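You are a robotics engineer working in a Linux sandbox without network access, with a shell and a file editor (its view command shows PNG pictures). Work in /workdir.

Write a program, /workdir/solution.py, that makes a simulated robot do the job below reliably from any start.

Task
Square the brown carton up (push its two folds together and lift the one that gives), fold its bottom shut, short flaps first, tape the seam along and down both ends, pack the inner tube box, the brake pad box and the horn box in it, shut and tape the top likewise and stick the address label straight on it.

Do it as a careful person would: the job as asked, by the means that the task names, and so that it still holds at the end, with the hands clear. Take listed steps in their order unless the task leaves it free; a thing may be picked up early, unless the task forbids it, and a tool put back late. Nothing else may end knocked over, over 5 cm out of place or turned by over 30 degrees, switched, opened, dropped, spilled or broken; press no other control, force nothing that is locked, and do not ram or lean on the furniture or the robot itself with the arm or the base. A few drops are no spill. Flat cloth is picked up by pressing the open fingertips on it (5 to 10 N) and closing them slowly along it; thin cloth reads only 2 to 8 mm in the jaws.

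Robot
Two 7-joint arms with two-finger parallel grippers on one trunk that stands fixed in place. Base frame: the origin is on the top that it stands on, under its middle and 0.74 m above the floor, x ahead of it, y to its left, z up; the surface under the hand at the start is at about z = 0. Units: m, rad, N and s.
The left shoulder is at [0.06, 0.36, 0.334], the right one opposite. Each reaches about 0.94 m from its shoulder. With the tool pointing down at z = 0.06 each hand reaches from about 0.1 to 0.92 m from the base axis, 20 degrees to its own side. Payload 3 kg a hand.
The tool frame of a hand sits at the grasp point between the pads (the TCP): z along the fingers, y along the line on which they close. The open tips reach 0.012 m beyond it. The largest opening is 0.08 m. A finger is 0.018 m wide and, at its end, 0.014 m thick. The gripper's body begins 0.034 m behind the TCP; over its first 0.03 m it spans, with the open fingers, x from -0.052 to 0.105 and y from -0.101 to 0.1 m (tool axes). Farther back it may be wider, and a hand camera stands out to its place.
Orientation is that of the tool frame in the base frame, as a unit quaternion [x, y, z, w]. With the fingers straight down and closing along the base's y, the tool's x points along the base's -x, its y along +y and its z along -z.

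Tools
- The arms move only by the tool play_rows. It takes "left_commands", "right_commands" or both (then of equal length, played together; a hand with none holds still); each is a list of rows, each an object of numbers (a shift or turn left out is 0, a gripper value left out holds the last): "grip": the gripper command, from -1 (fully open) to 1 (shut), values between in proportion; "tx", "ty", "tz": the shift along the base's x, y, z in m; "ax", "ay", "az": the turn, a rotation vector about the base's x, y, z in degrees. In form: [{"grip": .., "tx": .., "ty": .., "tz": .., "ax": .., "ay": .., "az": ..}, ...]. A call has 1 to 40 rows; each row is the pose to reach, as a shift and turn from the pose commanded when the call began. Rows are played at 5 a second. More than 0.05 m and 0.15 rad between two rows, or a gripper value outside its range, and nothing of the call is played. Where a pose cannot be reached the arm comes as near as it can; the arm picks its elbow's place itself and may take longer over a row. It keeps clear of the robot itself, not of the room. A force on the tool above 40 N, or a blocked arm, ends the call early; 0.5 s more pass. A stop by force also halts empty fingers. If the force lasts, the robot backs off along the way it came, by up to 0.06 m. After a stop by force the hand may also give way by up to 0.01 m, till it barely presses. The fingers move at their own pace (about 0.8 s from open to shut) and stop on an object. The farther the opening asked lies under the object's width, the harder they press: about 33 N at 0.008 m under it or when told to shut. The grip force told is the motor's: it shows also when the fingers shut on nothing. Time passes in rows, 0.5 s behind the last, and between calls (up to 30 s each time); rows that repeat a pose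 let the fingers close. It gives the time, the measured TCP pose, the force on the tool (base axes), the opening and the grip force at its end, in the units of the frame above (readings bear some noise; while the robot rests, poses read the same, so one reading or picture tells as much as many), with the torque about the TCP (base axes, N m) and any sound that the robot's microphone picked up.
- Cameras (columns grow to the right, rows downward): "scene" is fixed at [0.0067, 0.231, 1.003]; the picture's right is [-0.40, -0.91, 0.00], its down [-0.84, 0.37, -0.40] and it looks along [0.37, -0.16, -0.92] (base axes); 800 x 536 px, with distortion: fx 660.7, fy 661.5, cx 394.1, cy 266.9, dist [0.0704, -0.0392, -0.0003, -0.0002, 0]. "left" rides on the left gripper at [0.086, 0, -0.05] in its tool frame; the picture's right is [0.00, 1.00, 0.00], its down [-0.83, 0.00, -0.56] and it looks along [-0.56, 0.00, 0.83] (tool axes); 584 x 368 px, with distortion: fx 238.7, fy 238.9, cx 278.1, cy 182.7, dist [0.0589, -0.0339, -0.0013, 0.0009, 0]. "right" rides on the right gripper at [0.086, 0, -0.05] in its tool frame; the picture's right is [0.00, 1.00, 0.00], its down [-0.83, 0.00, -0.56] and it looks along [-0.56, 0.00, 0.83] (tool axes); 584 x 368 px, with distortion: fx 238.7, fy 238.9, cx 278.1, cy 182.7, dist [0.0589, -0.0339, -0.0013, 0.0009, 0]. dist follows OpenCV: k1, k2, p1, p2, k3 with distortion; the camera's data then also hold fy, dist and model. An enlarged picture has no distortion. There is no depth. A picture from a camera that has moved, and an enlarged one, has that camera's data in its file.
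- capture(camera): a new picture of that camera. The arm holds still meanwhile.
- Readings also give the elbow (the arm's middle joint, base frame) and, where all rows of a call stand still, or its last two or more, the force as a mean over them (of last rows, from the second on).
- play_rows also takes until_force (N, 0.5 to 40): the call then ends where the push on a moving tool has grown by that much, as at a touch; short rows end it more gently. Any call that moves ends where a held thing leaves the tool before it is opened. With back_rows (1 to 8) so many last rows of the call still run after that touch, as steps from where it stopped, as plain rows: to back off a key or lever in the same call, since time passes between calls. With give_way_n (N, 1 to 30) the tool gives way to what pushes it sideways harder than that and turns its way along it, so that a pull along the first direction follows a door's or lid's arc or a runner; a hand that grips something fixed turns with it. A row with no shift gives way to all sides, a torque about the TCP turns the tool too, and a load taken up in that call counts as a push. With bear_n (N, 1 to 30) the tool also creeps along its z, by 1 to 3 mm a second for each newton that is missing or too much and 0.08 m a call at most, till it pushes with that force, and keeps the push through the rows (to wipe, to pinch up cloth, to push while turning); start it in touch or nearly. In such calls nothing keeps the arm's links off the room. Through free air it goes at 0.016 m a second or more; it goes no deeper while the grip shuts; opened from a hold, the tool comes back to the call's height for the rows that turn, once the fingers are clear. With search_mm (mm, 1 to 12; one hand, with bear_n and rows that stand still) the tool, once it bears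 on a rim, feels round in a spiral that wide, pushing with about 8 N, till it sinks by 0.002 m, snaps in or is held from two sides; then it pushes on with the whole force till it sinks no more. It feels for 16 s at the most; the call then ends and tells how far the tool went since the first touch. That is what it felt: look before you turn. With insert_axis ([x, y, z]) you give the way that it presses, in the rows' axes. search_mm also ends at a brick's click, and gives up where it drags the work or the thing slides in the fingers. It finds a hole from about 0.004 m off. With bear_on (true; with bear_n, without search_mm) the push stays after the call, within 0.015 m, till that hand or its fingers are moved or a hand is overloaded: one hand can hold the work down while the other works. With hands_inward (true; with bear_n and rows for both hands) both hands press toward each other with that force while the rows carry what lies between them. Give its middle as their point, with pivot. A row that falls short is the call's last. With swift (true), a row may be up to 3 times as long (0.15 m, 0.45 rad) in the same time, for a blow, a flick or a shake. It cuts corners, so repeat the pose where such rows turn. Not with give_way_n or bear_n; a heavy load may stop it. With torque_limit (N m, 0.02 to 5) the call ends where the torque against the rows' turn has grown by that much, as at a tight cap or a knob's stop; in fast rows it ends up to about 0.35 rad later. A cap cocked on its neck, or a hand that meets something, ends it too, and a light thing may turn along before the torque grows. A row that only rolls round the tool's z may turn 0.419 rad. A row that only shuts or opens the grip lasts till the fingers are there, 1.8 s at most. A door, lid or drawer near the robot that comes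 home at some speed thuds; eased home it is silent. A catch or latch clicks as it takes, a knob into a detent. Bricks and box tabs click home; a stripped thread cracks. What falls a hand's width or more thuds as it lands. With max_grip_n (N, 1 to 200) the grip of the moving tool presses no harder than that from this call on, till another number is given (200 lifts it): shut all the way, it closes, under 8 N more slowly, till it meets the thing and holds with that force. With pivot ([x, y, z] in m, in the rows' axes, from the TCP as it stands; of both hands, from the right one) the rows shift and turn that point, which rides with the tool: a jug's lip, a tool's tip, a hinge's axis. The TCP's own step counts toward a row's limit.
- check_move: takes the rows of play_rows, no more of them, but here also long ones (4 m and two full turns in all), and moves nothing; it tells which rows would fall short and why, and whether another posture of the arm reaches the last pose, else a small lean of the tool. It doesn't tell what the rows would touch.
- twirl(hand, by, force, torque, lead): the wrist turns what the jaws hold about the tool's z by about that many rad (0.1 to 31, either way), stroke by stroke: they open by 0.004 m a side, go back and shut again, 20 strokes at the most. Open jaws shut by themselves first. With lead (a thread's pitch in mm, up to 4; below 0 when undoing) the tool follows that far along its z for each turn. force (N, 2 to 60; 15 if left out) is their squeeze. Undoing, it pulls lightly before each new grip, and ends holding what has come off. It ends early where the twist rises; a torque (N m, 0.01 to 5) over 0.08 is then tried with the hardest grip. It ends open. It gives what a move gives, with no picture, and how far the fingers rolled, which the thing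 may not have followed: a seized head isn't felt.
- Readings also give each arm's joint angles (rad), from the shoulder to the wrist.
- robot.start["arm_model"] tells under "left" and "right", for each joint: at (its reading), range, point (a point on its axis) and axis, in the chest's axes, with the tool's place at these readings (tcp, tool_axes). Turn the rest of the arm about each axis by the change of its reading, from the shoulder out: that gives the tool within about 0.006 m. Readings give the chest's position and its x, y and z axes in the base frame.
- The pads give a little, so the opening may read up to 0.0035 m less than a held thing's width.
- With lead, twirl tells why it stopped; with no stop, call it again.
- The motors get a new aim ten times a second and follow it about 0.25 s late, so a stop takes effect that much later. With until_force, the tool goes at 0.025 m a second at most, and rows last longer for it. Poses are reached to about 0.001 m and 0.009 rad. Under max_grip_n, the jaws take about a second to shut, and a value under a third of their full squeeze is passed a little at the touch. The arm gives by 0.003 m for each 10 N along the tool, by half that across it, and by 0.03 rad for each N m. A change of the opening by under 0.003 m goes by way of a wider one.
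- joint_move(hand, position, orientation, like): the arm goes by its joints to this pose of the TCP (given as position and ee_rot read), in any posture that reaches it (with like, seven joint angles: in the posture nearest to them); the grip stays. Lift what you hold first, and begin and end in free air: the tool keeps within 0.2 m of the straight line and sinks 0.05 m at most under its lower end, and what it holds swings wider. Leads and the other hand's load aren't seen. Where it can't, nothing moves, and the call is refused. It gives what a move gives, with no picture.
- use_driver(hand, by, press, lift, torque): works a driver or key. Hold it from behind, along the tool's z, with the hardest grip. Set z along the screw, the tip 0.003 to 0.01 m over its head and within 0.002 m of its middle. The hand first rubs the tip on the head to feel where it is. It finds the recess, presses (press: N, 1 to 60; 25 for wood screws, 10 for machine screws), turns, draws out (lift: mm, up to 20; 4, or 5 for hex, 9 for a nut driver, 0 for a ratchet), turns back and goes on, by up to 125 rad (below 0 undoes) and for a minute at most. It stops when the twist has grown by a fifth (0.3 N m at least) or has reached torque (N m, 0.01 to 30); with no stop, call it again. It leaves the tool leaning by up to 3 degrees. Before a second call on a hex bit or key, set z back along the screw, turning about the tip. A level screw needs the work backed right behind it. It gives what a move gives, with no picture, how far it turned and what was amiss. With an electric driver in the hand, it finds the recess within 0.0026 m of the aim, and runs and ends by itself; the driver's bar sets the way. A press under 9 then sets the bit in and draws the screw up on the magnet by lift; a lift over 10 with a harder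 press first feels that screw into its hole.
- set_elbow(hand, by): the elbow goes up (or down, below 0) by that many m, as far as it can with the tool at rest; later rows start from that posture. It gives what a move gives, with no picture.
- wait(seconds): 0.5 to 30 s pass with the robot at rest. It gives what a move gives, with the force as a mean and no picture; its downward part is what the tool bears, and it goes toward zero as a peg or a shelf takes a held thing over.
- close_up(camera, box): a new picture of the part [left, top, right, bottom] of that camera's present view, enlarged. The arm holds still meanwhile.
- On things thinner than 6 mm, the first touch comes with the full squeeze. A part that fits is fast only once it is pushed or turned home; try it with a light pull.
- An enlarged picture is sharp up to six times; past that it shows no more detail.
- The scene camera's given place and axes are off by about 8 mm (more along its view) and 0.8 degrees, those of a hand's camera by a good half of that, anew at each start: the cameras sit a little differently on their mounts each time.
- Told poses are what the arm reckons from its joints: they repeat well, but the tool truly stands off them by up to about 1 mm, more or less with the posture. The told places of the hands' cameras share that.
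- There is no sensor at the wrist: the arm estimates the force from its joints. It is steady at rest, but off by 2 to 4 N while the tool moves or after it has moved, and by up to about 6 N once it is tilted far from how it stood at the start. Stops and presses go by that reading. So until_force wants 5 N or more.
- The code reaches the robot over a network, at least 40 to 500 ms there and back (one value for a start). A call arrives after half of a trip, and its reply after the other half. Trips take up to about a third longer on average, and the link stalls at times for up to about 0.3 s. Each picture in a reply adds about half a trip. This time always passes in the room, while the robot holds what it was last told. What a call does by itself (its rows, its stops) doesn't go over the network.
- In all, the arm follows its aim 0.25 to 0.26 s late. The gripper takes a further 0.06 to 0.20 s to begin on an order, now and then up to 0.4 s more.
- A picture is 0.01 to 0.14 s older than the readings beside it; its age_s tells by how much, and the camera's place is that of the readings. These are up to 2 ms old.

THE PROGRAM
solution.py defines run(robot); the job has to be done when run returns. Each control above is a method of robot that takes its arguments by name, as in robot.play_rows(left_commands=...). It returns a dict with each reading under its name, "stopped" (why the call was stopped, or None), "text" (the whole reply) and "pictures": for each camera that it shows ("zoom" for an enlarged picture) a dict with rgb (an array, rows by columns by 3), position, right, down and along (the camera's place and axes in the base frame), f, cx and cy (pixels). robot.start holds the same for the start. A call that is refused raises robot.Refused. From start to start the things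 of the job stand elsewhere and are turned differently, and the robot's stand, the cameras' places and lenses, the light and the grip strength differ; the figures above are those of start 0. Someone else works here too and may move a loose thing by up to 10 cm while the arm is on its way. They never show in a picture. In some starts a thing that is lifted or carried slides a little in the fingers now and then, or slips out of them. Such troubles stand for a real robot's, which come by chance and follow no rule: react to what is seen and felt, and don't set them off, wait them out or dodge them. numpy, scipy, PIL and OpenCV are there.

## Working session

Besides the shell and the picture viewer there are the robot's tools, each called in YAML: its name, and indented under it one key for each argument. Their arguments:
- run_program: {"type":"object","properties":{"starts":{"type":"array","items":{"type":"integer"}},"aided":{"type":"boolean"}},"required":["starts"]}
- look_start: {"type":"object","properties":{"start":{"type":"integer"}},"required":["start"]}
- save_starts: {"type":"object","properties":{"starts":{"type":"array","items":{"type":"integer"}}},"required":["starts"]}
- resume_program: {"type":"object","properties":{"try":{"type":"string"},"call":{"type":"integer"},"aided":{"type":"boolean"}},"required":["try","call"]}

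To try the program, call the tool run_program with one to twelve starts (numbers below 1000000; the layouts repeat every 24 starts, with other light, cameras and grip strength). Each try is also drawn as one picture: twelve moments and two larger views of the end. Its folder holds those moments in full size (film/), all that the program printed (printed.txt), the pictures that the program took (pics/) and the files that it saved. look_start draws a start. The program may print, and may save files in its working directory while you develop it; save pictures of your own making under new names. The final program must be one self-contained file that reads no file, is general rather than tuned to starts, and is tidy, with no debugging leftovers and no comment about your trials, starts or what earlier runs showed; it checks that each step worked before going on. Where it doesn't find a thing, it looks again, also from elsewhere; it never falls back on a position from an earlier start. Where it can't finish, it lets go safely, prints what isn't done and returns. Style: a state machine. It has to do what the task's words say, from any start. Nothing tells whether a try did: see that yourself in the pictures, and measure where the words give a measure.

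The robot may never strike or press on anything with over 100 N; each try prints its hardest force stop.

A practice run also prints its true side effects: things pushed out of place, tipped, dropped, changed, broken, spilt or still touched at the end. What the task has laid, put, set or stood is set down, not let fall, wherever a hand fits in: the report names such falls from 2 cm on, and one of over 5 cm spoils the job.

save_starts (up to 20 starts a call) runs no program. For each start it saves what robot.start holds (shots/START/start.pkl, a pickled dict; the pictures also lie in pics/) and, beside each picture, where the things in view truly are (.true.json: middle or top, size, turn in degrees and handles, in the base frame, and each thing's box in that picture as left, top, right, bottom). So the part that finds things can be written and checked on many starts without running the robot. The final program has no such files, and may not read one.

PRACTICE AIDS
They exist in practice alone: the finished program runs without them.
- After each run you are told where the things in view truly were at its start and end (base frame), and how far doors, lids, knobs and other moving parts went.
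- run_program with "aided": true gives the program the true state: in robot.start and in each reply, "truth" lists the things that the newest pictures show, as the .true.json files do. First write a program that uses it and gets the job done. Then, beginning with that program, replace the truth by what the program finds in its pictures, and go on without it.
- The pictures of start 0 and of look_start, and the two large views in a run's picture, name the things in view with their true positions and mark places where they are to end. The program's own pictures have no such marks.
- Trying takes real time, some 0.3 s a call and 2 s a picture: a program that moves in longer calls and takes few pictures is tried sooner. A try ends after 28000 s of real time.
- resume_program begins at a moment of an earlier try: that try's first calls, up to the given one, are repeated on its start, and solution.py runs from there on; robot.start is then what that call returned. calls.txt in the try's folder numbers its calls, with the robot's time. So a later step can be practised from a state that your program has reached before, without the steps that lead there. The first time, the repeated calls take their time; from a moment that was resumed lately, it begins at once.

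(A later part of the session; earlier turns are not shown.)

```bash
cd /workdir && cat src/nav.py src/look.py
```

```text
class Trouble(Exception):
    """A step did not work."""


def other(hand):
    return HANDS[hand == "left"]


def swept(hand, track, load=()):
    centres, radii, _ = balls(hand, track, load)
    return centres.reshape(-1, 3), np.tile(radii, len(track))


def nearest(postures, chains):
    return np.linalg.norm(postures[:, None] - np.array([chain[-1] for chain in chains]), axis=-1).argmin(1)


class Mover(Arms):
    """Arms that know the room: they choose postures and swing between them without touching anything."""

    def __init__(self, robot):
        super().__init__(robot)
        self.blocks = {}
        self.load = {h: [] for h in HANDS}
        self.busy = set()
        self.random = np.random.default_rng(0)

    def others(self, hand):
        h = other(hand)
        return balls(h, self.joints(h), self.load[h] + FINGER_BALLS)[:2]

    def free_room(self, hand, q):
        """The room (..., kinds) that postures leave in free air, fingers and load included.

        The last kind keeps the hand above the things, where its way's ends allow that.
        """
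        load = self.load[hand] + FINGER_BALLS
        c, r, k = balls(hand, q, load)
        room = clearances(hand, q, self.blocks, self.others(hand), load, free=True)
        room["joints"], room["self"] = room["joints"] + 0.02, room["self"] + 0.01
        low = c[..., 2] - r
        return np.stack([*room.values(), low[..., k > 0].min(-1), 0.1 * low[..., k > 4].min(-1)], -1)

    def fit(self, hand, path, blocks, others, until, later):
        """Some unlike ways (steps, n, 7) for an arm to follow a tool path, and the room that each leaves."""
        q = postures(hand, path[0], 0.06)
        q = q[least(clearances(hand, q, blocks, others, self.load[hand])) > -0.02] if len(q) else q
        if not len(q):
            return None, np.full(1, -1.0)
        track = follow(hand, q, path)
        room = clearances(hand, track, blocks, others, self.load[hand])
        if others is not None:
            room["other arm"][until:] = 1
        if later:
            room["later"] = np.tile(clearances(hand, track[-1], {}, later)["other arm"], (len(path), 1))
        strides = np.array([max(0.2, stride(a, b)) for a, b in zip(path[:1] + path, path)])
        room["pace"] = 0.08 * (0.75 - np.abs(np.diff(track, axis=0, prepend=track[:1])).max(-1) / strides[:, None])
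        room = least(room).min(0)
        keep = []
        for i in np.argsort(-room):
            if len(keep) < 12 and all(np.abs(q[i] - q[k]).max() > 0.12 for k in keep):
                keep.append(i)
        return track[:, keep], room[keep]

    def choose(self, options, touching=(), instead=None, enough=0.025, tries=12, shared=None, later=None,
               idle=PARKED):
        """The best of several plans, each a tool path for one hand or both; earlier plans win a tie.

        Gives the room that it leaves, the plan and the postures along it. The fingers may touch the
        things named in touching, and instead replaces blocks (None: leaves one out). A busy arm stays
        where it is, with shared for only so many waypoints; an idle one is taken to be in the posture idle.
        later gives, for a hand, the balls of the other arm's next work, which it has to end clear of.
        """
        blocks = {name: block for name, block in {**self.blocks, **(instead or {})}.items() if block is not None}
        ranked = [(min([3 * min(hand_room(w, blocks, touching).values()) for w in dense(plan).values()]
                       + [1.5 * hands_apart(plan)]), plan) for plan in options]
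        ranked.sort(key=lambda entry: -min(entry[0], enough))
        best = (-1.0, None, None)
        for limit, plan in ranked[:tries]:
            if min(limit, enough) <= best[0]:
                break
            tracks, room, cost = {}, np.full((1, 1), limit), 0
            for hand, path in dense(plan).items():
                others = None if other(hand) in plan else self.others(hand) if other(hand) in self.busy \
                    else balls(other(hand), idle, FINGER_BALLS)[:2]
                until = len(dense({hand: plan[hand][:shared]})[hand])
                tracks[hand], margin = self.fit(hand, path, blocks, others, until, (later or {}).get(hand))
                shape = (-1, 1) if hand == "left" else (1, -1)
                room = np.minimum(room, margin.reshape(shape))
                if room.max() <= best[0]:
                    break
                cost = cost + np.linalg.norm(tracks[hand][0] - self.joints(hand), axis=1).reshape(shape)
            else:
                if len(plan) > 1:
                    apart = arms_apart(tracks["left"][:, :, None], tracks["right"][:, None], self.load)
                    room = np.minimum(room, apart.min(0))
                pick = np.unravel_index((np.minimum(room, enough) + 0.2 * room - 0.0008 * cost).argmax(), room.shape)
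                if room[pick] > best[0]:
                    best = (min(room[pick], enough), plan, {h: t[:, pick[HANDS.index(h)]] for h, t in tracks.items()})
        return best

    def line_free(self, hand, a, b, need):
        """Whether straight joint paths from a to b (both (..., 7)) leave the room needed."""
        t = np.linspace(0, 1, 25).reshape((-1,) + (1,) * max(np.ndim(a), np.ndim(b)))
        q = a + (b - a) * t
        tcp = links(q)[-1][0]
        stray = np.linalg.norm(tcp - tcp[0] - (tcp[-1] - tcp[0]) * t, axis=-1).max(0) > 0.19
        sinks = tcp[..., 2].min(0) < np.minimum(tcp[0, ..., 2], tcp[-1, ..., 2]) - 0.045
        return ~stray & ~sinks & (self.free_room(hand, q) >= need).all((0, -1))

    def route(self, hand, goal, wish):
        """Postures to swing through, the goal last: two trees of straight legs grow till they meet."""
        start = self.joints(hand)
        need = np.minimum(wish, self.free_room(hand, np.array([start, goal])).min(0) - 0.003)
        if self.line_free(hand, start, goal, need):
            return [goal]
        trees = [[[start]], [[goal]]]
        for i in range(80):
            grown, facing = trees[i % 2], trees[1 - i % 2]
            need = np.minimum(need, wish + 0.005 - i / 4000)
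            aims = start + (goal - start) * self.random.uniform(0, 1, (40, 1))
            aims = np.clip(aims + self.random.normal(0, 0.5 + i / 80, (40, 7)), JOINT_LO + 0.1, JOINT_HI - 0.1)
            stems = [grown[k] for k in nearest(aims, grown)]
            roots = np.array([chain[-1] for chain in stems])
            tips = roots + (aims - roots) * self.random.uniform(0.1, 0.7, (40, 1))
            good = self.line_free(hand, roots, tips, need) & (self.free_room(hand, tips) > need + 0.005).all(-1)
            new = [stems[k] + [tips[k]] for k in np.flatnonzero(good)]
            if not new:
                continue
            grown += new
            mates = [facing[k] for k in nearest(tips[good], facing)]
            met = self.line_free(hand, tips[good], np.array([chain[-1] for chain in mates]), need)
            found = [self.shorten(hand, (new[k] + mates[k][::-1])[::-1 if i % 2 else 1], need)
                     for k in np.flatnonzero(met)[:5]]
            if found:
                return min(found, key=lambda c: np.linalg.norm(np.diff(c, axis=0), axis=1).sum() + len(c))[1:]
        return None

    def shorten(self, hand, chain, need):
        out, i = [chain[0]], 0
        while i < len(chain) - 1:
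            free = self.line_free(hand, chain[i], np.array(chain[i + 1:]), need)
            i += 1 + max(np.flatnonzero(free), default=0)
            out.append(chain[i])
        return out

    def stands(self, hand, q):
        """Whether the arm is in this posture; the robot may take another one for the same pose."""
        return np.linalg.norm(balls(hand, q)[0] - balls(hand, self.joints(hand))[0], axis=1).max() < 0.035

    def sweep(self, hand, pose, goal):
        """One straight swing of the joints, in halves where the robot refuses the whole; gives whether it got there."""
        try:
            self.check(self.swing(hand, pose, goal))
            return self.stands(hand, goal)
        except self.robot.Refused:
            if np.abs(goal - self.joints(hand)).max() < 0.5:
                raise
            half = (goal + self.joints(hand)) / 2
            return self.sweep(hand, forward(hand, half), half) and self.sweep(hand, pose, goal)

    def travel(self, hand, pose, goal):
        """Swing through free air to a pose, in the posture goal."""
        if np.abs(goal - self.joints(hand)).max() < 0.25 and np.linalg.norm(pose.p - self.aim[hand].p) < 0.03:
            return self.go(**{hand: pose.moved(0)})
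        for wish in (0.028, 0.04, 0.05, 0.025):
            chain = self.route(hand, goal, wish)
            try:
                if chain:
                    all(self.sweep(hand, pose if q is chain[-1] else forward(hand, q), q) for q in chain)
                    if stride(self.aim[hand], pose) < 0.01:
                        return
                    continue
            except self.robot.Refused:
                self.sync(hand)
            if other(hand) not in self.busy and not self.parked(other(hand)):
                self.busy.add(hand)
                try:
                    self.park(other(hand))
                finally:
                    self.busy.discard(hand)
            else:
                self.move(**{hand: self.aim[hand].moved(0.03 * Z)})
        raise Trouble("the %s arm finds no way" % hand)

    def check(self, stop):
        if stop:
            raise Trouble(stop)

    def go(self, **how):
        """A move that has to reach its end."""
        self.check(self.move(**how))

    def parked(self, hand):
        return np.abs(self.joints(hand) - PARKED).max() < 0.2

    def park(self, hand):
        if not self.parked(hand):
            self.travel(hand, forward(hand, PARKED), PARKED)

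    def enter(self, plan, tracks):
        """Bring the hands to the start of a plan, the one first that has more room there."""
        room = {h: ball_gap(*balls(h, t[::3], self.load[h])[:2], *self.others(h)) for h, t in tracks.items()}
        order = sorted(plan, key=lambda h: -room[h][0])
        first = order[0]
        if other(first) not in self.busy and (room[first][0] if len(plan) > 1 else room[first].min()) < 0.05:
            self.park(other(first))
        self.travel(first, plan[first][0], tracks[first][0])
        if len(plan) > 1:
            self.busy.add(first)
            try:
                self.travel(order[1], plan[order[1]][0], tracks[order[1]][0])
            finally:
                self.busy.discard(first)
        if any(path[0].grip is not None for path in plan.values()):
            self.play({h: [self.aim[h].moved(0, path[0].grip)] for h, path in plan.items()})

    def playable(self, plan, count=None):
        """Whether the robot itself expects to get through a plan's first waypoints from where it stands."""
        count = count or max(map(len, plan.values()))
        rows = {h + "_commands": self.rows(h, (path + path[-1:] * count)[:count]) for h, path in plan.items()}
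        return not any("fall short" in key for key in self.robot.check_move(**rows))

    def approach(self, options, need=0.0, **limits):
        """Go to the start of the best plan, in postures that can follow it; gives that plan."""
        for _ in range(4):
            room, plan, tracks = self.choose(options, **limits)
            if room < need:
                break
            self.enter(plan, tracks)
            sure = room > 0.014 and all(self.stands(h, track[0]) for h, track in tracks.items())
            if sure or self.playable(plan, limits.get("shared")):
                return plan
            options = [option for option in options if option is not plan]
        raise Trouble("it is out of reach")


# The views of the whole table: the hand, the point looked at, the side that the camera stands on and its tilt.
SURVEY = [("right", (0.33, -0.38), 180, -5), ("right", (0.28, -0.2), 0, 27), ("right", (0.32, -0.05), -90, 25),
          ("right", (0.34, -0.05), 180, 15), ("left", (0.33, 0.45), 180, -5), ("left", (0.28, 0.3), 0, 27),
          ("left", (0.32, 0.1), 90, 25), ("left", (0.34, 0.05), 180, 15)]
SECOND_SURVEY = [("right", (0.35, -0.5), 90, 20), ("right", (0.25, -0.15), -45, 30), ("right", (0.25, 0.15), -30, 25),
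                 ("left", (0.3, 0.58), -90, 15), ("left", (0.15, 0.35), 30, 35), ("left", (0.42, 0.3), 90, 20)]
# Where each thing is searched for: its model, the region's middle and reach, and the turns that it may have.
SEARCH = {"carton": (Carton(0 * Z, LYING, FLAT), (0.3, 0), (0.2, 0.35), range(-45, 46, 5)),
          "gun": (GUN, (0.47, -0.35), (0.25, 0.35), range(-90, 91, 5)),
          "leaflet": (LEAFLET.placed(0 * Z, LYING), (0.61, 0), (0.09, 0.3), range(-20, 21, 4)),
          "label": (LABEL.placed(LABEL.p, LYING), (0.42, 0.33), (0.18, 0.3), range(-50, 51, 5)),
          **{name: (model, (0.27, 0.25), (0.3, 0.5), range(0, 180, 10)) for name, model in BOXES.items()}}
FOUND = 0.4


def apart(one, two):
    return np.linalg.norm(one.p - two.p) + 0.08 * np.linalg.norm(rotvec(one.R @ two.R.T))


def settle_flaps(views, carton):
    """The carton with each upper flap at the angle that the views bear out, however far from the expected one."""
    for step in np.eye(8)[4:]:
        options = [carton.varied(step * (angle - step[4:] @ carton.flaps[carton.end])) for angle in range(-90, 91, 15)]
        best = max(options, key=lambda option: cover(views, option))
        if cover(views, best) > cover(views, carton) + 12:
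            carton = max(fit(views, [best])[0], carton, key=lambda c: c.match - 0.02 * (c is carton))
    return carton.folded(short=90, long=90) if carton.pair("long").min() > 75 else carton


class Looker(Mover):
    """Arms that find the things with their hand cameras and keep track of them."""

    def __init__(self, robot):
        super().__init__(robot)
        self.cameras = {h: Camera() for h in HANDS}
        self.things, self.doubted, self.views = {}, {}, []
        self.ends = [0.0, 0.0]

    @property
    def carton(self):
        return self.things["carton"]

    def note(self, name, thing):
        self.things[name] = thing
        self.blocks.update(thing.blocks(name))

    def forget(self, name):
        """The thing no longer stands in the way."""
        for key in self.things[name].blocks(name):
            self.blocks.pop(key, None)

    def picture(self, hand):
        self.wait(0.5)
        hiding = [POLE]
        for h in HANDS:
            centres, radii, link = balls(h, self.joints(h), self.load[h])
            hiding.append(np.column_stack([centres, 1.1 * radii])[(link < 5) | (link == 7) | (h != hand)])
            pose, half = self.pose(h), self.width(h) / 2
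            hiding.append([(*(pose.p + pose.R @ vec(0, side * (half + y), z)), radius) for side in (1, -1)
                           for y, z, radius in ((0.007, 0.002, 0.02), (0.016, -0.016, 0.02), (0.024, -0.032, 0.023))])
        hiding = np.concatenate(hiding)
        return View(self.robot.capture(camera=hand)["pictures"][hand], self.cameras[hand], hiding[:, :3], hiding[:, 3])

    def handle_width(self, hand):
        """How wide the held gun's handle looks right under the camera; it grows as the gun's head sinks."""
        view, pose = self.picture(hand), self.pose(hand)
        grid = np.stack(np.meshgrid(np.arange(-0.081, -0.053, 0.002), np.arange(-0.05, 0.05, 1e-4), 0.013), -1)
        pixels = view.project(pose.p + grid[:, :, 0] @ GRIP.R @ pose.R.T)[0]
        red, dark = (view.read(view.colour(name), pixels) > 0.5 for name in ("red", "dark"))
        handle = red | dark & dark[500]
        return 1e-4 * np.median(handle[500:].cumprod(0).sum(0) + handle[499::-1].cumprod(0).sum(0))

    def view(self, hand, target, side, tilt, distance, high=8):
        """A picture of target, as a list; it is empty if the hand can get to no place near that side."""
        options = [{hand: [view_pose(target, heading(side + d), k * tilt, far * distance, high)]}
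                   for k, far in ((1, 1), (0.5, 1.2)) for d in (0, 20, -20, 45, -45, 75, -75)]
        room, plan, tracks = self.choose(options, tries=len(options))
        if room < 0.01:
            return []
        self.enter(plan, tracks)
        return [self.picture(hand)]

    def tour(self, stops):
        return [view for hand, xy, side, tilt in stops if hand not in self.busy
                for view in self.view(hand, vec(*xy, 0), side, tilt, 0.45, 0)]

    def seek(self, views, name, thing, reach, turns):
        """The thing's best place in the views, within reach of where it is given."""
        rival = {"brake pad box": "gun", "label": "leaflet"}.get(name)
        avoid = self.things[rival].blocks(rival).values() if rival in self.things else ()
        return search(views, thing, reach, turns, avoid)

    def seek_anywhere(self, views, name, model):
        _, middle, reach, turns = SEARCH[name]
        return self.seek(views, name, model.placed((*middle, model.p[2]), model.R), reach, turns)

    def survey_table(self):
        """Find all the things, and learn the cameras' colours and mounts from the same pictures."""
        views, self.things = [], {}
        for stops in (SURVEY, SECOND_SURVEY):
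            views += self.tour(stops)
            for camera in self.cameras.values():
                learn_table([view for view in views if view.camera is camera])
            for name, (model, *_) in SEARCH.items():
                self.things[name] = self.seek_anywhere(views, name, model)
            found = fit(views, list(self.things.values()), list(self.cameras.values()), (12, 8, 8, 5, 5, 3, 2, 2))
            missing = [name for name, thing in zip(SEARCH, found) if thing.match < (0.2 if name == "leaflet" else FOUND)]
            if not missing:
                self.blocks = {}
                for name, thing in zip(SEARCH, found):
                    self.note(name, thing)
                return self.measure_table(views)
        raise Trouble("not found: " + ", ".join(missing))

    def views_of(self, name, hands):
        thing = self.things[name]
        target, distance = (thing.p + 0.03 * Z, 0.38) if name == "carton" else (thing.block().p, 0.3)
        stops = [(h, side * np.sign(SHOULDER[h][1])) for side in (60, -20, -100, 150) for h in hands]
        stops += [(h, side) for side in (0, 90, -90) for h in HANDS if h not in hands and h not in self.busy]
        views = (view for hand, side in stops for view in self.view(hand, target, side, 28, distance))
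        return list(itertools.islice(views, 2))

    def find(self, name, hands=HANDS, others=()):
        """Look at a thing where it should be, or may be like one of the others; failing that, all over the table."""
        thing = self.things[name]
        views = self.views_of(name, hands)
        turns = range(0, 180, 10) if name in BOXES else range(-40, 41, 5)
        fits = [fit(views, [guess])[0] for guess in (thing, *others)]
        if views and max(found.match for found in fits) < 0.85:
            fits += [fit(views, [self.seek(views, name, guess, (0.11, 0.11), turns)])[0] for guess in (thing, *others)]
        best = max(fits, key=lambda found: found.match - 0.04 * (found is not fits[0]))
        for stops in (SURVEY, SECOND_SURVEY):
            if best.match < FOUND:
                views += self.tour(stops)
                best = max((fit(views, [self.seek_anywhere(views, name, guess)])[0] for guess in (thing, *others)),
                           key=lambda t: t.match)
        if best.match < FOUND:
            raise Trouble("the %s is not to be seen" % name)
        if name == "carton" and best.standing:
            best = settle_flaps(views, best)
        self.note(name, best)
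        self.views = views
        return best

    def taped(self, hand):
        """Whether tape, which is warmer in colour than card, covers this hand's half of the seam and the end below it."""
        carton, end = self.carton, -np.sign(SHOULDER[hand][1])
        seam = [carton.top(end * along) for along in np.linspace(0, 0.11, 8)]
        wall = [carton.top(end * HALF[0], 0, -down) for down in np.linspace(0.012, 0.032, 5)]
        for tilt in (45, 30):
            views = self.view(hand, carton.top(0.06 * end), -90 * end, tilt, 0.32)
            warmth = [share(views, "warmth", np.array(seam + wall) + across * carton.across)[0]
                      for across in (-0.055, 0.055, -0.004, 0.004)]
            covered = np.minimum(*warmth[2:]) > np.mean(warmth[:2], 0) + 0.08
            if views and min(covered[:8].mean(), covered[8:].mean()) > 0.7:
                return True
        return False

    def in_carton(self, name):
        """Whether the last views show this box's colour inside the carton."""
        carton = self.carton
        inside = np.array([carton.top(along, across, -0.055) for along in np.arange(-0.1, 0.101, 0.005)
                           for across in np.arange(-0.07, 0.071, 0.005)])
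        return max(share([view], BOXES[name].colour, inside)[0].sum() for view in self.views) > 10

    def find_stuck(self, guess):
        """The label on the carton's top."""
        views = self.views_of("carton", HANDS)
        label = fit(views, [search(views, guess, (0.05, 0.05), range(-30, 31, 3))])[0]
        if label.match < FOUND:
            raise Trouble("the label is not on the carton")
        return label

    def confirm(self, name, hands):
        """Make sure, from where these hands are now, that nobody has moved the thing.

        A doubt is dropped if the thing, looked for anew because of it, was found in the same place.
        """
        thing, views = self.things[name], [self.picture(hand) for hand in hands]
        now = fit(views, [thing], spans=(24, 12, 8, 5, 3))[0]
        inner = np.array([thing.at(*part.mean(0) + 0.6 * (corner - part.mean(0))) for part in thing.parts for corner in part])
        filled, count = share(views, thing.edge, inner)
        moved = apart(now, thing) > 0.008 if now.match > FOUND else (filled * count).sum() < 0.6 * count.sum()
        if moved and (name not in self.doubted or apart(thing, self.doubted[name]) > 0.006):
            self.doubted[name] = thing
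            raise Trouble("the %s seems to have moved" % name)

    def measure_table(self, views):
        """Find the table's two ends: where, beyond the outermost things, its colour ends."""
        ys = np.concatenate([thing.corners()[:, 1] for thing in self.things.values()])
        for k, (first, step) in enumerate(((ys.min(), -0.01), (ys.max(), 0.01))):
            outward = first + step * np.arange(40)
            taken, count = share(views, "not table", np.stack(np.meshgrid(np.arange(0.15, 0.5, 0.01), outward, 0), -1)[:, :, 0])
            bare = ((taken < 0.3) & (count > 0)).mean(1)
            self.ends[k] = outward[np.cumsum(bare - 0.45).argmax()]

    def on_table(self, points):
        return self.ends[0] + 0.035 < points[:, 1].min() and points[:, 1].max() < self.ends[1] - 0.025
```

```bash
cd /workdir && cat src/plans.py
```

```text
def leaning(tip, out, tilt, camera=1):
    """Shut fingers that lean toward out, their inner edge at tip; the camera is on the outer side or (-1) the inner."""
    R = lean(out, tilt, camera * out)
    return Pose(tip - R @ vec(-0.009 * camera, 0, 0.012), R, SHUT)


def touch(point, normal, R, grip=SHUT):
    """Fingers with axes R that touch a face, the middle of their tips over point."""
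    return Pose(point + normal * (np.abs(normal @ R) @ (0.009, 0.014, 0)) - 0.012 * R[:, 2], R, grip)


def raised(pose, height):
    return pose.moved(height * Z, pose.grip)


def drag_plans(start, goal, points, grip, leans=(0, 20)):
    """Fingertips press on a thing, at one of these points of its own, and slide it; a lean below 0 lowers the camera."""
    stages, plans = [Pose(start.p, start.R).toward(Pose(goal.p, goal.R), t) for t in (0, 0.5, 1)], []
    for point, tilt, way in itertools.product(points, leans, range(0, 360, 45)):
        press = touch(point, Z, lean(heading(way), tilt, -heading(way)), grip)
        poses = [press.on(stage.p, stage.R) for stage in stages]
        plans += [{hand: [raised(poses[0], 0.07), raised(poses[0], 0.012)] + poses + [raised(poses[-1], 0.07)]}
                  for hand in HANDS]
    return plans


def square_plan(carton, shift, across):
    """The fingers push the folds together and the right one lifts its fold, on to where the carton will stay square."""
    along = carton.along
    fold = carton.p * (1, 1, 0) - (0.115 + 0.08 * math.cos(rad(carton.corner))) * along + across * carton.across

    def stage(corner, press, over=0.0):
        c, s = math.cos(rad(corner)), math.sin(rad(corner))
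        foot = fold + shift * (1 - max(c, 0)) * along
        height = np.interp(corner, (12, 20, 40, 50, 60, 70), (0.0035, 0.005, 0.0053, 0.0075, 0.01, 0.016))
        wall = max(0, height - 0.006) * c / s - CARD * s * (corner > 45)
        return (leaning(foot + (press + wall) * along + height * Z, -along, np.interp(corner, (40, 75), (8, 32))),
                leaning(foot + (0.23 + 0.16 * c - press) * along + (0.003 + over + 0.16 * s) * Z, along, 8, -1))

    start = max(FLAT, carton.corner)
    rising = [stage(start, -0.01)] + [stage(a, np.interp(a, (12, 35), (0.007, 0.002)))
                                      for a in (start, 6, 12, 20, 30, 40, 50, 60, 70, 80, 90, 96) if a >= start]
    left, right = map(list, zip(*rising))
    left += [left[-1].moved(-0.01 * along), left[-1].moved(0.14 * (Z - along))]
    right += [stage(100, 0, -0.001)[1]] * 2 + [stage(a, 0, (a - 110) * 1e-4)[1] for a in (110, 120, 128, 133.5)]
    right += [stage(a, -0.003, 0.008)[1] for a in (125, 110, 95, 80)]
    return {"left": [raised(left[0], 0.1), raised(left[0], 0.02)] + left,
            "right": [raised(right[0], 0.1), raised(right[0], 0.02)] + right + [right[-1].moved(0.04 * (along + Z))]}


def square_plans(carton):
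    """Each with its cost and with how far the carton goes to the right meanwhile."""
    return [(cost, shift, square_plan(carton, shift, x - carton.p[0])) for shift in (0, 0.06, 0.12)
            for x, cost in ((0.365, 0), (0.35, 0.03), (0.336, 0.12)) if abs(x - carton.p[0]) < 0.038]


def overfolded(carton, shift):
    return Carton(carton.p + (shift - 0.08 * math.cos(rad(carton.corner)) - 0.056) * carton.along, carton.R, 134)


def clamp_plan(stages, turned, point, up, tilt):
    """Both hands clamp the end walls and take the carton through stages, themselves turning as the stages in turned."""
    start, goal, plan = stages[0], stages[-1], {}
    point = point + X * point[2] / math.tan(rad(start.corner))
    for hand, out in zip(HANDS, (-X, X)):
        R = tool(-out * math.sin(rad(tilt)) - up * math.cos(rad(tilt)), out)
        poses = [Pose(stage.at(*point + (HALF[0] - 0.003) * out) - like.R @ R @ vec(-0.009, 0, 0.012), like.R @ R, SHUT)
                 for stage, like in zip(stages, turned)]
        first, last = poses[0].moved(start.R @ out * 0.02, SHUT), poses[-1].moved(goal.R @ out * 0.015, SHUT)
        plan[hand] = [raised(first, 0.06), first] + poses + [last, raised(last, 0.06)]
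    return plan


def shift_plans(start, goal, awkward=False):
    """The hands lean far enough to stay clear of upright flaps, or else meet no more than the short ones.

    From an awkward place they may take hold in more ways, and need not be square to the walls.
    """
    stages = start.between(goal, 3)
    holds = itertools.product((42, 30), (0.05, 0.025, 0, -0.03), (30, 50, 10, -15)) if awkward \
        else ((42, 0.05, 30), (42, 0.05, 50), (42, 0.03, 10), (30, 0.02, 10))
    return [clamp_plan(stages, turned, np.round(start.R[2] + start.R[0]) * (0, 0.022, across),
                       start.R.T @ turn(-start.along, rad(away)) @ Z, tilt)
            for tilt, across, away in holds for turned in (stages, stages[2:] * 3)[:1 + awkward]]


def turn_plans(start, goal, leans):
    """A quarter turn: the hands turn only a part of the way, and the carton rolls through the rest between them."""
    back = -unit(goal.R @ start.R[2] * (1, 1, 0))
    landing = [goal.rolled(back, angle) for angle in (25, 17, 8, 0)]
    air = [start] + start.between(landing[0], 5, 0.015)
    return [clamp_plan(air + landing, air + landing[:1] * 4, np.round(start.R[2] + goal.R[2]) * (0, height, 0.05),
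                       start.R.T @ turn(-start.along, rad(away)) @ Z, tilt)
            for away in leans for tilt in (20, 25, 18) for height in (0.025, 0.015)]


def tip_plans(start, goal):
    """One hand takes the upper long flap of the lying carton between its fingers and tips the carton upright."""
    point = vec(0, HINGE["long"][1] + FLAP - 0.018, HINGE["long"][0])
    rolling = [start.rolled(-start.R[:, 1], angle) for angle in np.linspace(0, 45, 5)]
    plans = []
    for hand, camera in itertools.product(HANDS[::-1], (1, -1)):
        R = tool(-Y, camera * X)
        first = Pose(start.at(*point), rolling[-1].R @ R, gap(0.06))
        near = first.moved(0.04 * start.R[:, 1], first.grip)
        poses = [raised(near, 0.05), near, first]
        poses += [Pose(stage.at(*point), first.R, gap(0.01 + 0.036 * math.sin(rad(45 - 11.25 * k))))
                  for k, stage in enumerate(rolling)]
        poses += [Pose(stage.at(*point), stage.R @ R, SHUT) for stage in rolling[-1].between(goal, 5, 0.001)]
        plans.append({hand: poses + [poses[-1].moved(0, gap(0.03)), poses[-1].moved(0.07 * Z, gap(0.03))]})
    return plans


def on_flap(hinge, out, angle, reach, R, face=1):
    """Fingers on a flap's outer face (or -1, its inner one), reach from the hinge, with the flap folded in by angle."""
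    c, s = math.cos(rad(angle)), math.sin(rad(angle))
    normal, way = face * (out * c + Z * s), Z * c - out * s
    if normal @ R[:, 2] > 0:
        side = face * unit(np.cross(R[:, 2], np.cross(Z, out)))
        return touch(hinge + FLAP * way + (FLAP - reach) * R[:, 2] + CARD / 2 * side, side, R)
    return touch(hinge + reach * way + CARD / 2 * normal, normal, R)


def spread_plans(carton, kind, till):
    """Both hands bend a pair of flaps outward."""
    u, v = carton.along, carton.across
    if kind == "short":
        ways = [[(out, lean(unit(tilt * out + away * v), math.hypot(tilt, away), out), 0) for out in (-u, u)]
                for tilt, away in ((15, 0), (15, 10), (10, 20))]
    else:
        ways = [[(-v, lean(-v, tilt, -v), along * u), (v, lean(v, 25, v), along * u)][::order]
                for order, along, tilt in itertools.product((1, -1), (0, 0.025, -0.025), (12, 5))]
    first, plans = max(carton.pair(kind).max(), 0) + 10, []
    for way in ways:
        arcs = [[on_flap(carton.hinge(kind, out) + shift, out, a, 0.06, R, -1)
                 for a in (first, 0, -20, -40, -60, -80, -95, -till)] for out, R, shift in way]
        plans.append({hand: [raised(arc[0], 0.06)] + arc + [arc[-3], arc[-4], raised(arc[-5], 0.05)]
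                      for hand, arc in zip(HANDS, arcs)})
    return plans


def short_plans(carton, till):
    """Both hands fold the short flaps in, and on past level so that they stay down."""
    first = min(carton.pair("short").min(), 0) - 6
    angles = [first] + [a for a in (-45, -30, -15, 0, 20, 40, 60, 75, 90, 105, 115) if a > first + 5] + [till]
    plans = []
    for ends in itertools.product(((15, 0), (0, 15), (10, 25)), ((15, 0), (15, 6), (10, 10))):
        plan = {}
        for hand, out in zip(HANDS, (-carton.along, carton.along)):
            arc = []
            for a in angles:
                tilt, away = (np.interp(a, (-60, 0), pair) for pair in zip(*ends))
                R = tool(-Z - math.tan(rad(tilt)) * out - math.tan(rad(away)) * carton.across, out)
                arc.append(on_flap(carton.hinge("short", out), out, a, np.interp(a, (-20, 20, 90), (0.06, 0.054, 0.036)), R))
            entry = arc[0].moved(0.01 * out, SHUT)
            plan[hand] = [raised(entry, 0.07), entry] + arc + [arc[-4], raised(arc[-4], 0.13)]
        plans.append(plan)
    return plans


def long_arc(carton, out, along, back, tilts, camera):
    """The way of fingers that close a long flap, leaning more and more toward back."""
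    hinge = carton.hinge("long", out) + along * carton.along
    arc = [on_flap(hinge, out, a, np.interp(a, (0, 60), (0.066, 0.054)),
                   lean(back, np.interp(a, (-20, 70), tilts), camera * back))
           for a in (-80, -45, -25, 0, 20, 40, 60, 75, 88)]
    arc[0] = arc[0].moved(0.008 * out + 0.012 * Z, SHUT)
    return [raised(arc[0], 0.06)] + arc


def far_plans(carton):
    """The right hand closes the far long flap; the left one holds both short flaps down, unless a long one does that."""
    v = carton.across
    press = Pose(carton.top(0, -0.055, -0.005), lean(-v, 10, -v), OPEN)
    left = [raised(press, height) for height in (0.1, 0, 0, 0, 0, 0, 0, 0.01, 0.01, 0.02, 0.02, 0.11)]
    plans = []
    for tilt, aside, along in itertools.product((10, -4), (25, 50), (-0.06, -0.04)):
        far = long_arc(carton, v, along, turn(Z, rad(aside)) @ v, (tilt, 50), 1)
        plans.append({"left": left} if carton.pair("long").max() < 20 else {})
        plans[-1]["right"] = far[:1] + far[:-1] + [raised(far[-1], -0.012)] * 2
    return plans


# The left arm's posture as it holds the long flaps shut.
HOLDING = vec(-0.77, -0.15, 2.05, 2.39, -0.59, 0.92, -0.92)


def near_plans(carton):
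    """The left hand closes the near long flap and then holds both, a finger on each."""
    v = carton.across
    plans = []
    for (aside, along), tilts in itertools.product(((30, 0.055), (40, 0.064), (50, 0.055), (50, 0.07)),
                                                   ((-15, 35), (-15, 25), (-4, 25))):
        near = long_arc(carton, -v, along, turn(Z, rad(aside)) @ -v, tilts, -1)
        plans.append({"left": near + [near[-1].moved(d, OPEN) for d in (0, 0.033 * v, 0.033 * v - 0.0075 * Z)]})
    return plans


# The hand on the gun's handle, and balls (x, y, radius) that cover the gun, in the gun's frame.
GRIP = Pose((-0.176, 0.0335, 0.002), lean(X, 12, -X))
GUN_BALLS = [(0, 0, 0.03), (-0.04, 0.025, 0.035), (-0.103, 0.06, 0.06), (-0.22, 0.0335, 0.022), (-0.25, 0.0335, 0.022),
             (-0.28, 0.0335, 0.022)]
# The roller's way, in legs: along the seam, over the carton's top, and the handle's angle to the way of travel.
# On the walls it goes on ever deeper, by the share given last, as far as weak jaws give way.
TAPING = {"come": [(-0.161, 0.06, 88), (-0.151, -0.047, 79)],
          "stick": [(-0.125, -0.047, 79)],
          "climb": [(-0.123, -0.042, 79), (-0.123, -0.008, 79, 0.7)],
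          "round": [(-0.133, 0.002, 81), (-0.127, 0.018, 86), (-0.107, 0.018, 92)],
          "press": [(-0.107, 0.007, 92)],
          "start": [(-0.08, 0.007, 92)],
          "cross": [(-0.04, 0.007, 88), (0, 0.007, 80), (0.04, 0.007, 68), (0.08, 0.007, 55), (0.105, 0.007, 44)],
          "descend": [(0.119, 0.008, 38), (0.13, 0.008, 31), (0.137, 0.002, 23), (0.137, -0.012, 18),
                      (0.126, -0.012, 18, 0.3), (0.126, -0.044, 18, 0.6)],
          "cut": [(0.127, -0.044, 48, 0.6), (0.13, -0.044, 56, 0.5)],
          "cut again": [(0.127, -0.044, 62, 0.6)],
          "leave": [(0.16, -0.044, 56), (0.18, 0.03, 56)]}


def gun_load(grip=GRIP):
    return [(*grip.R.T @ (vec(x, y, 0) - grip.p), radius) for x, y, radius in GUN_BALLS]


def gun_pose(carton, grip, give, along, over, angle, share=0):
    handle = carton.along * math.cos(rad(angle)) + Z * math.sin(rad(angle))
    R = np.column_stack([-handle, np.cross(handle, carton.across), carton.across])
    deeper = -np.sign(along) * carton.along + max(0, 1.5 - angle / 40) * Z
    return grip.on(carton.top(along, 0, over) + share * give * deeper, R)


def tape_legs(carton, grip=GRIP, give=0.0):
    return {leg: [gun_pose(carton, grip, give, *stage) for stage in stages] for leg, stages in TAPING.items()}


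def tape_path(carton, grip=GRIP):
    return sum(tape_legs(carton, grip).values(), [])


def gun_path(gun):
    """From over the gun, down onto its handle, and up with it."""
    grasp = GRIP.on(gun.p, gun.R)
    return [grasp.moved(-0.07 * grasp.R[:, 2], OPEN), grasp.moved(0, OPEN), grasp.moved(0.03 * Z),
            grasp.moved(0.1 * Z + 0.04 * X), grasp.moved(0.16 * Z + 0.05 * X)]


def gun_down_plans(hand, places):
    return [{hand: [pose.moved(0) for pose in gun_path(place)[::-1]]} for place in places]


# How each box goes in: along and across the seam, its roll, the hand's pitch, and the height of its middle.
PACKING = {"inner tube box": (-0.06, 0.007, -25, 18, 0.047), "brake pad box": (0.005, 0.005, 2, 15, 0.032),
           "horn box": (0.058, -0.009, 17, 6, 0.045)}
BOX_LOAD = [(x, 0, 0.022, 0.036) for x in (-0.025, 0.025)]


def box_grasp(thing, yaw, pitch, roll=0):
    """The hand on a box, turned by yaw from its length, leaning by pitch with the camera up and by roll to the side."""
    x = turn(Z, rad(yaw)) @ thing.R[:, 0]
    depth = 0.003 + 0.0005 * abs(roll)
    return Pose(thing.p + Z * (thing.p[2] - depth), turn(x, rad(roll)) @ lean(-x, pitch, x), OPEN)


def lifted(hand, grasp):
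    """Up from a grasp, and a little away from the arm's base where that is near."""
    out = (grasp.p - SHOULDER[hand]) * (1, 1, 0)
    return [raised(grasp, 0.05), grasp.moved(0.1 * Z + unit(out) * np.clip(0.3 - np.linalg.norm(out), 0, 0.05), grasp.grip)]


def pick_plans(thing, grasps, hands=HANDS):
    """Plans to pick a box up, from both ends, for each grasp (yaw, pitch, roll)."""
    poses = [box_grasp(thing, yaw + end, pitch, roll) for yaw, pitch, roll in grasps for end in (0, 180)]
    return [{hand: lifted(hand, pose)[::-1] + [pose]} for pose in poses for hand in hands]


def any_grasps(thing):
    """The grasps by which a box can be carried, the squarest first."""
    grasps = list(itertools.product((0, 20, -20), (0, 20, -20, 40, -40), (0, 12, -12)))
    if thing.block().size[0] < 0.072:
        grasps += [(90, pitch, 0) for pitch in (0, 20, -20, 40, -40)]
    return sorted(grasps, key=lambda g: min(abs(g[0]), 30) + abs(g[1]) / 3 + 2 * abs(g[2]))


def pack_plans(carton, name, box, hand):
    along, across, roll, pitch, height = PACKING[name]
    rolled = turn(-carton.across, rad(roll))
    plans = []
    for x in (carton.across, -carton.across):
        middle = carton.p * (1, 1, 0) + along * carton.along + across * x + (height + box.p[2] - BOXES[name].p[2]) * Z
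        pose = Pose(middle + rolled @ Z * (box.p[2] - 0.003), rolled @ lean(-x, pitch, x))
        plans.append({hand: [raised(pose, 0.17), raised(pose, 0.05), pose]})
    return plans


def scoop_plans(label, hand, face):
    """The lower finger lifts the label's free end into line with the fingers, and they close on it.

    face is 1 if the label's printed face is to be toward the tool's y, else -1.
    """
    way, plans = label.R[:, 1], []
    end = label.at(0, -0.057, 0)
    for slope in map(rad, (60, 55, 65, 70)):
        down, over = way * math.cos(slope) - Z * math.sin(slope), way * math.sin(slope) + Z * math.cos(slope)
        R = tool(down, face * np.cross(over, down))
        stages = [(end - 0.012 * way - 0.004 * Z, 0.06), (end - 0.003 * way - 0.004 * Z, 0.06)]
        stages += [(end + 0.038 * (way * (1 - math.cos(a)) + Z * math.sin(a)), width)
                   for a, width in zip(np.linspace(0, slope, 5), (0.06, 0.06, 0.05, 0.02, 0))]
        poses = [Pose(point + 0.002 * down + width / 2 * over, R, gap(width)) for point, width in stages]
        plans.append({hand: [raised(poses[0], 0.05)] + poses + [raised(poses[-1], 0.03), raised(poses[-1], 0.11)]})
    return plans


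def lay_plans(carton, hand, face):
    """The hand lays the label down from its far end on, and lets go once the other one presses that end."""
    u, slope, plans = carton.along * np.sign(SHOULDER[hand][1]), rad(55), []
    down, over = u * math.cos(slope) - Z * math.sin(slope), u * math.sin(slope) + Z * math.cos(slope)
    for across, tilt, side in itertools.product((0.04, -0.04), (20, 35), (1, -1)):
        end = carton.top(0, across) + 0.065 * u
        tips = [end - 0.1 * down + height * Z for height in (0.06, 0.02, 0)]
        tips += [end - (0.1 - bent + bent * math.sin(slope) / slope) * u + bent * (1 - math.cos(slope)) / slope * Z
                 for bent in (0.1, 0.045)]
        laying = [Pose(tip - 0.012 * down, tool(down, face * np.cross(over, down))) for tip in tips]
        laying += [laying[-1]] * 2 + [laying[-1].moved(d, gap(0.02)) for d in (
            0.01 * over, 0.01 * over - 0.015 * u, 0.01 * over - 0.04 * u + 0.01 * Z, 0.06 * Z - 0.05 * u)]
        press = touch(end - 0.02 * u, Z, lean(u, tilt, side * u))
        away = press.moved(0.09 * Z + 0.05 * u, SHUT)
        ways = {hand: laying, other(hand): [away] * 5 + [raised(press, 0.02)] + [raised(press, -0.003)] * 5 + [away]}
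        plans.append({h: ways[h] for h in HANDS})
    return plans


def press_plans(label):
    """Two fingertips press the label down, from one end to the other."""
    plans = []
    for hand, tilt, camera in itertools.product(HANDS[::-1], (0, 15), (1, -1)):
        way = label.R[:, 1] * np.sign(label.R[1, 1] * SHOULDER[hand][1])
        presses = [touch(label.p + along * way, Z, lean(way, tilt, camera * way), gap(0.034))
                   for along in np.linspace(0.046, -0.046, 5) * -np.sign(way[1])]
        plans.append({hand: [raised(presses[0], 0.06)] + [raised(press, height) for press in presses
                                                          for height in (0.008, -0.003, -0.003, 0.008)]
                      + [raised(presses[-1], 0.06)]})
    return plans
```

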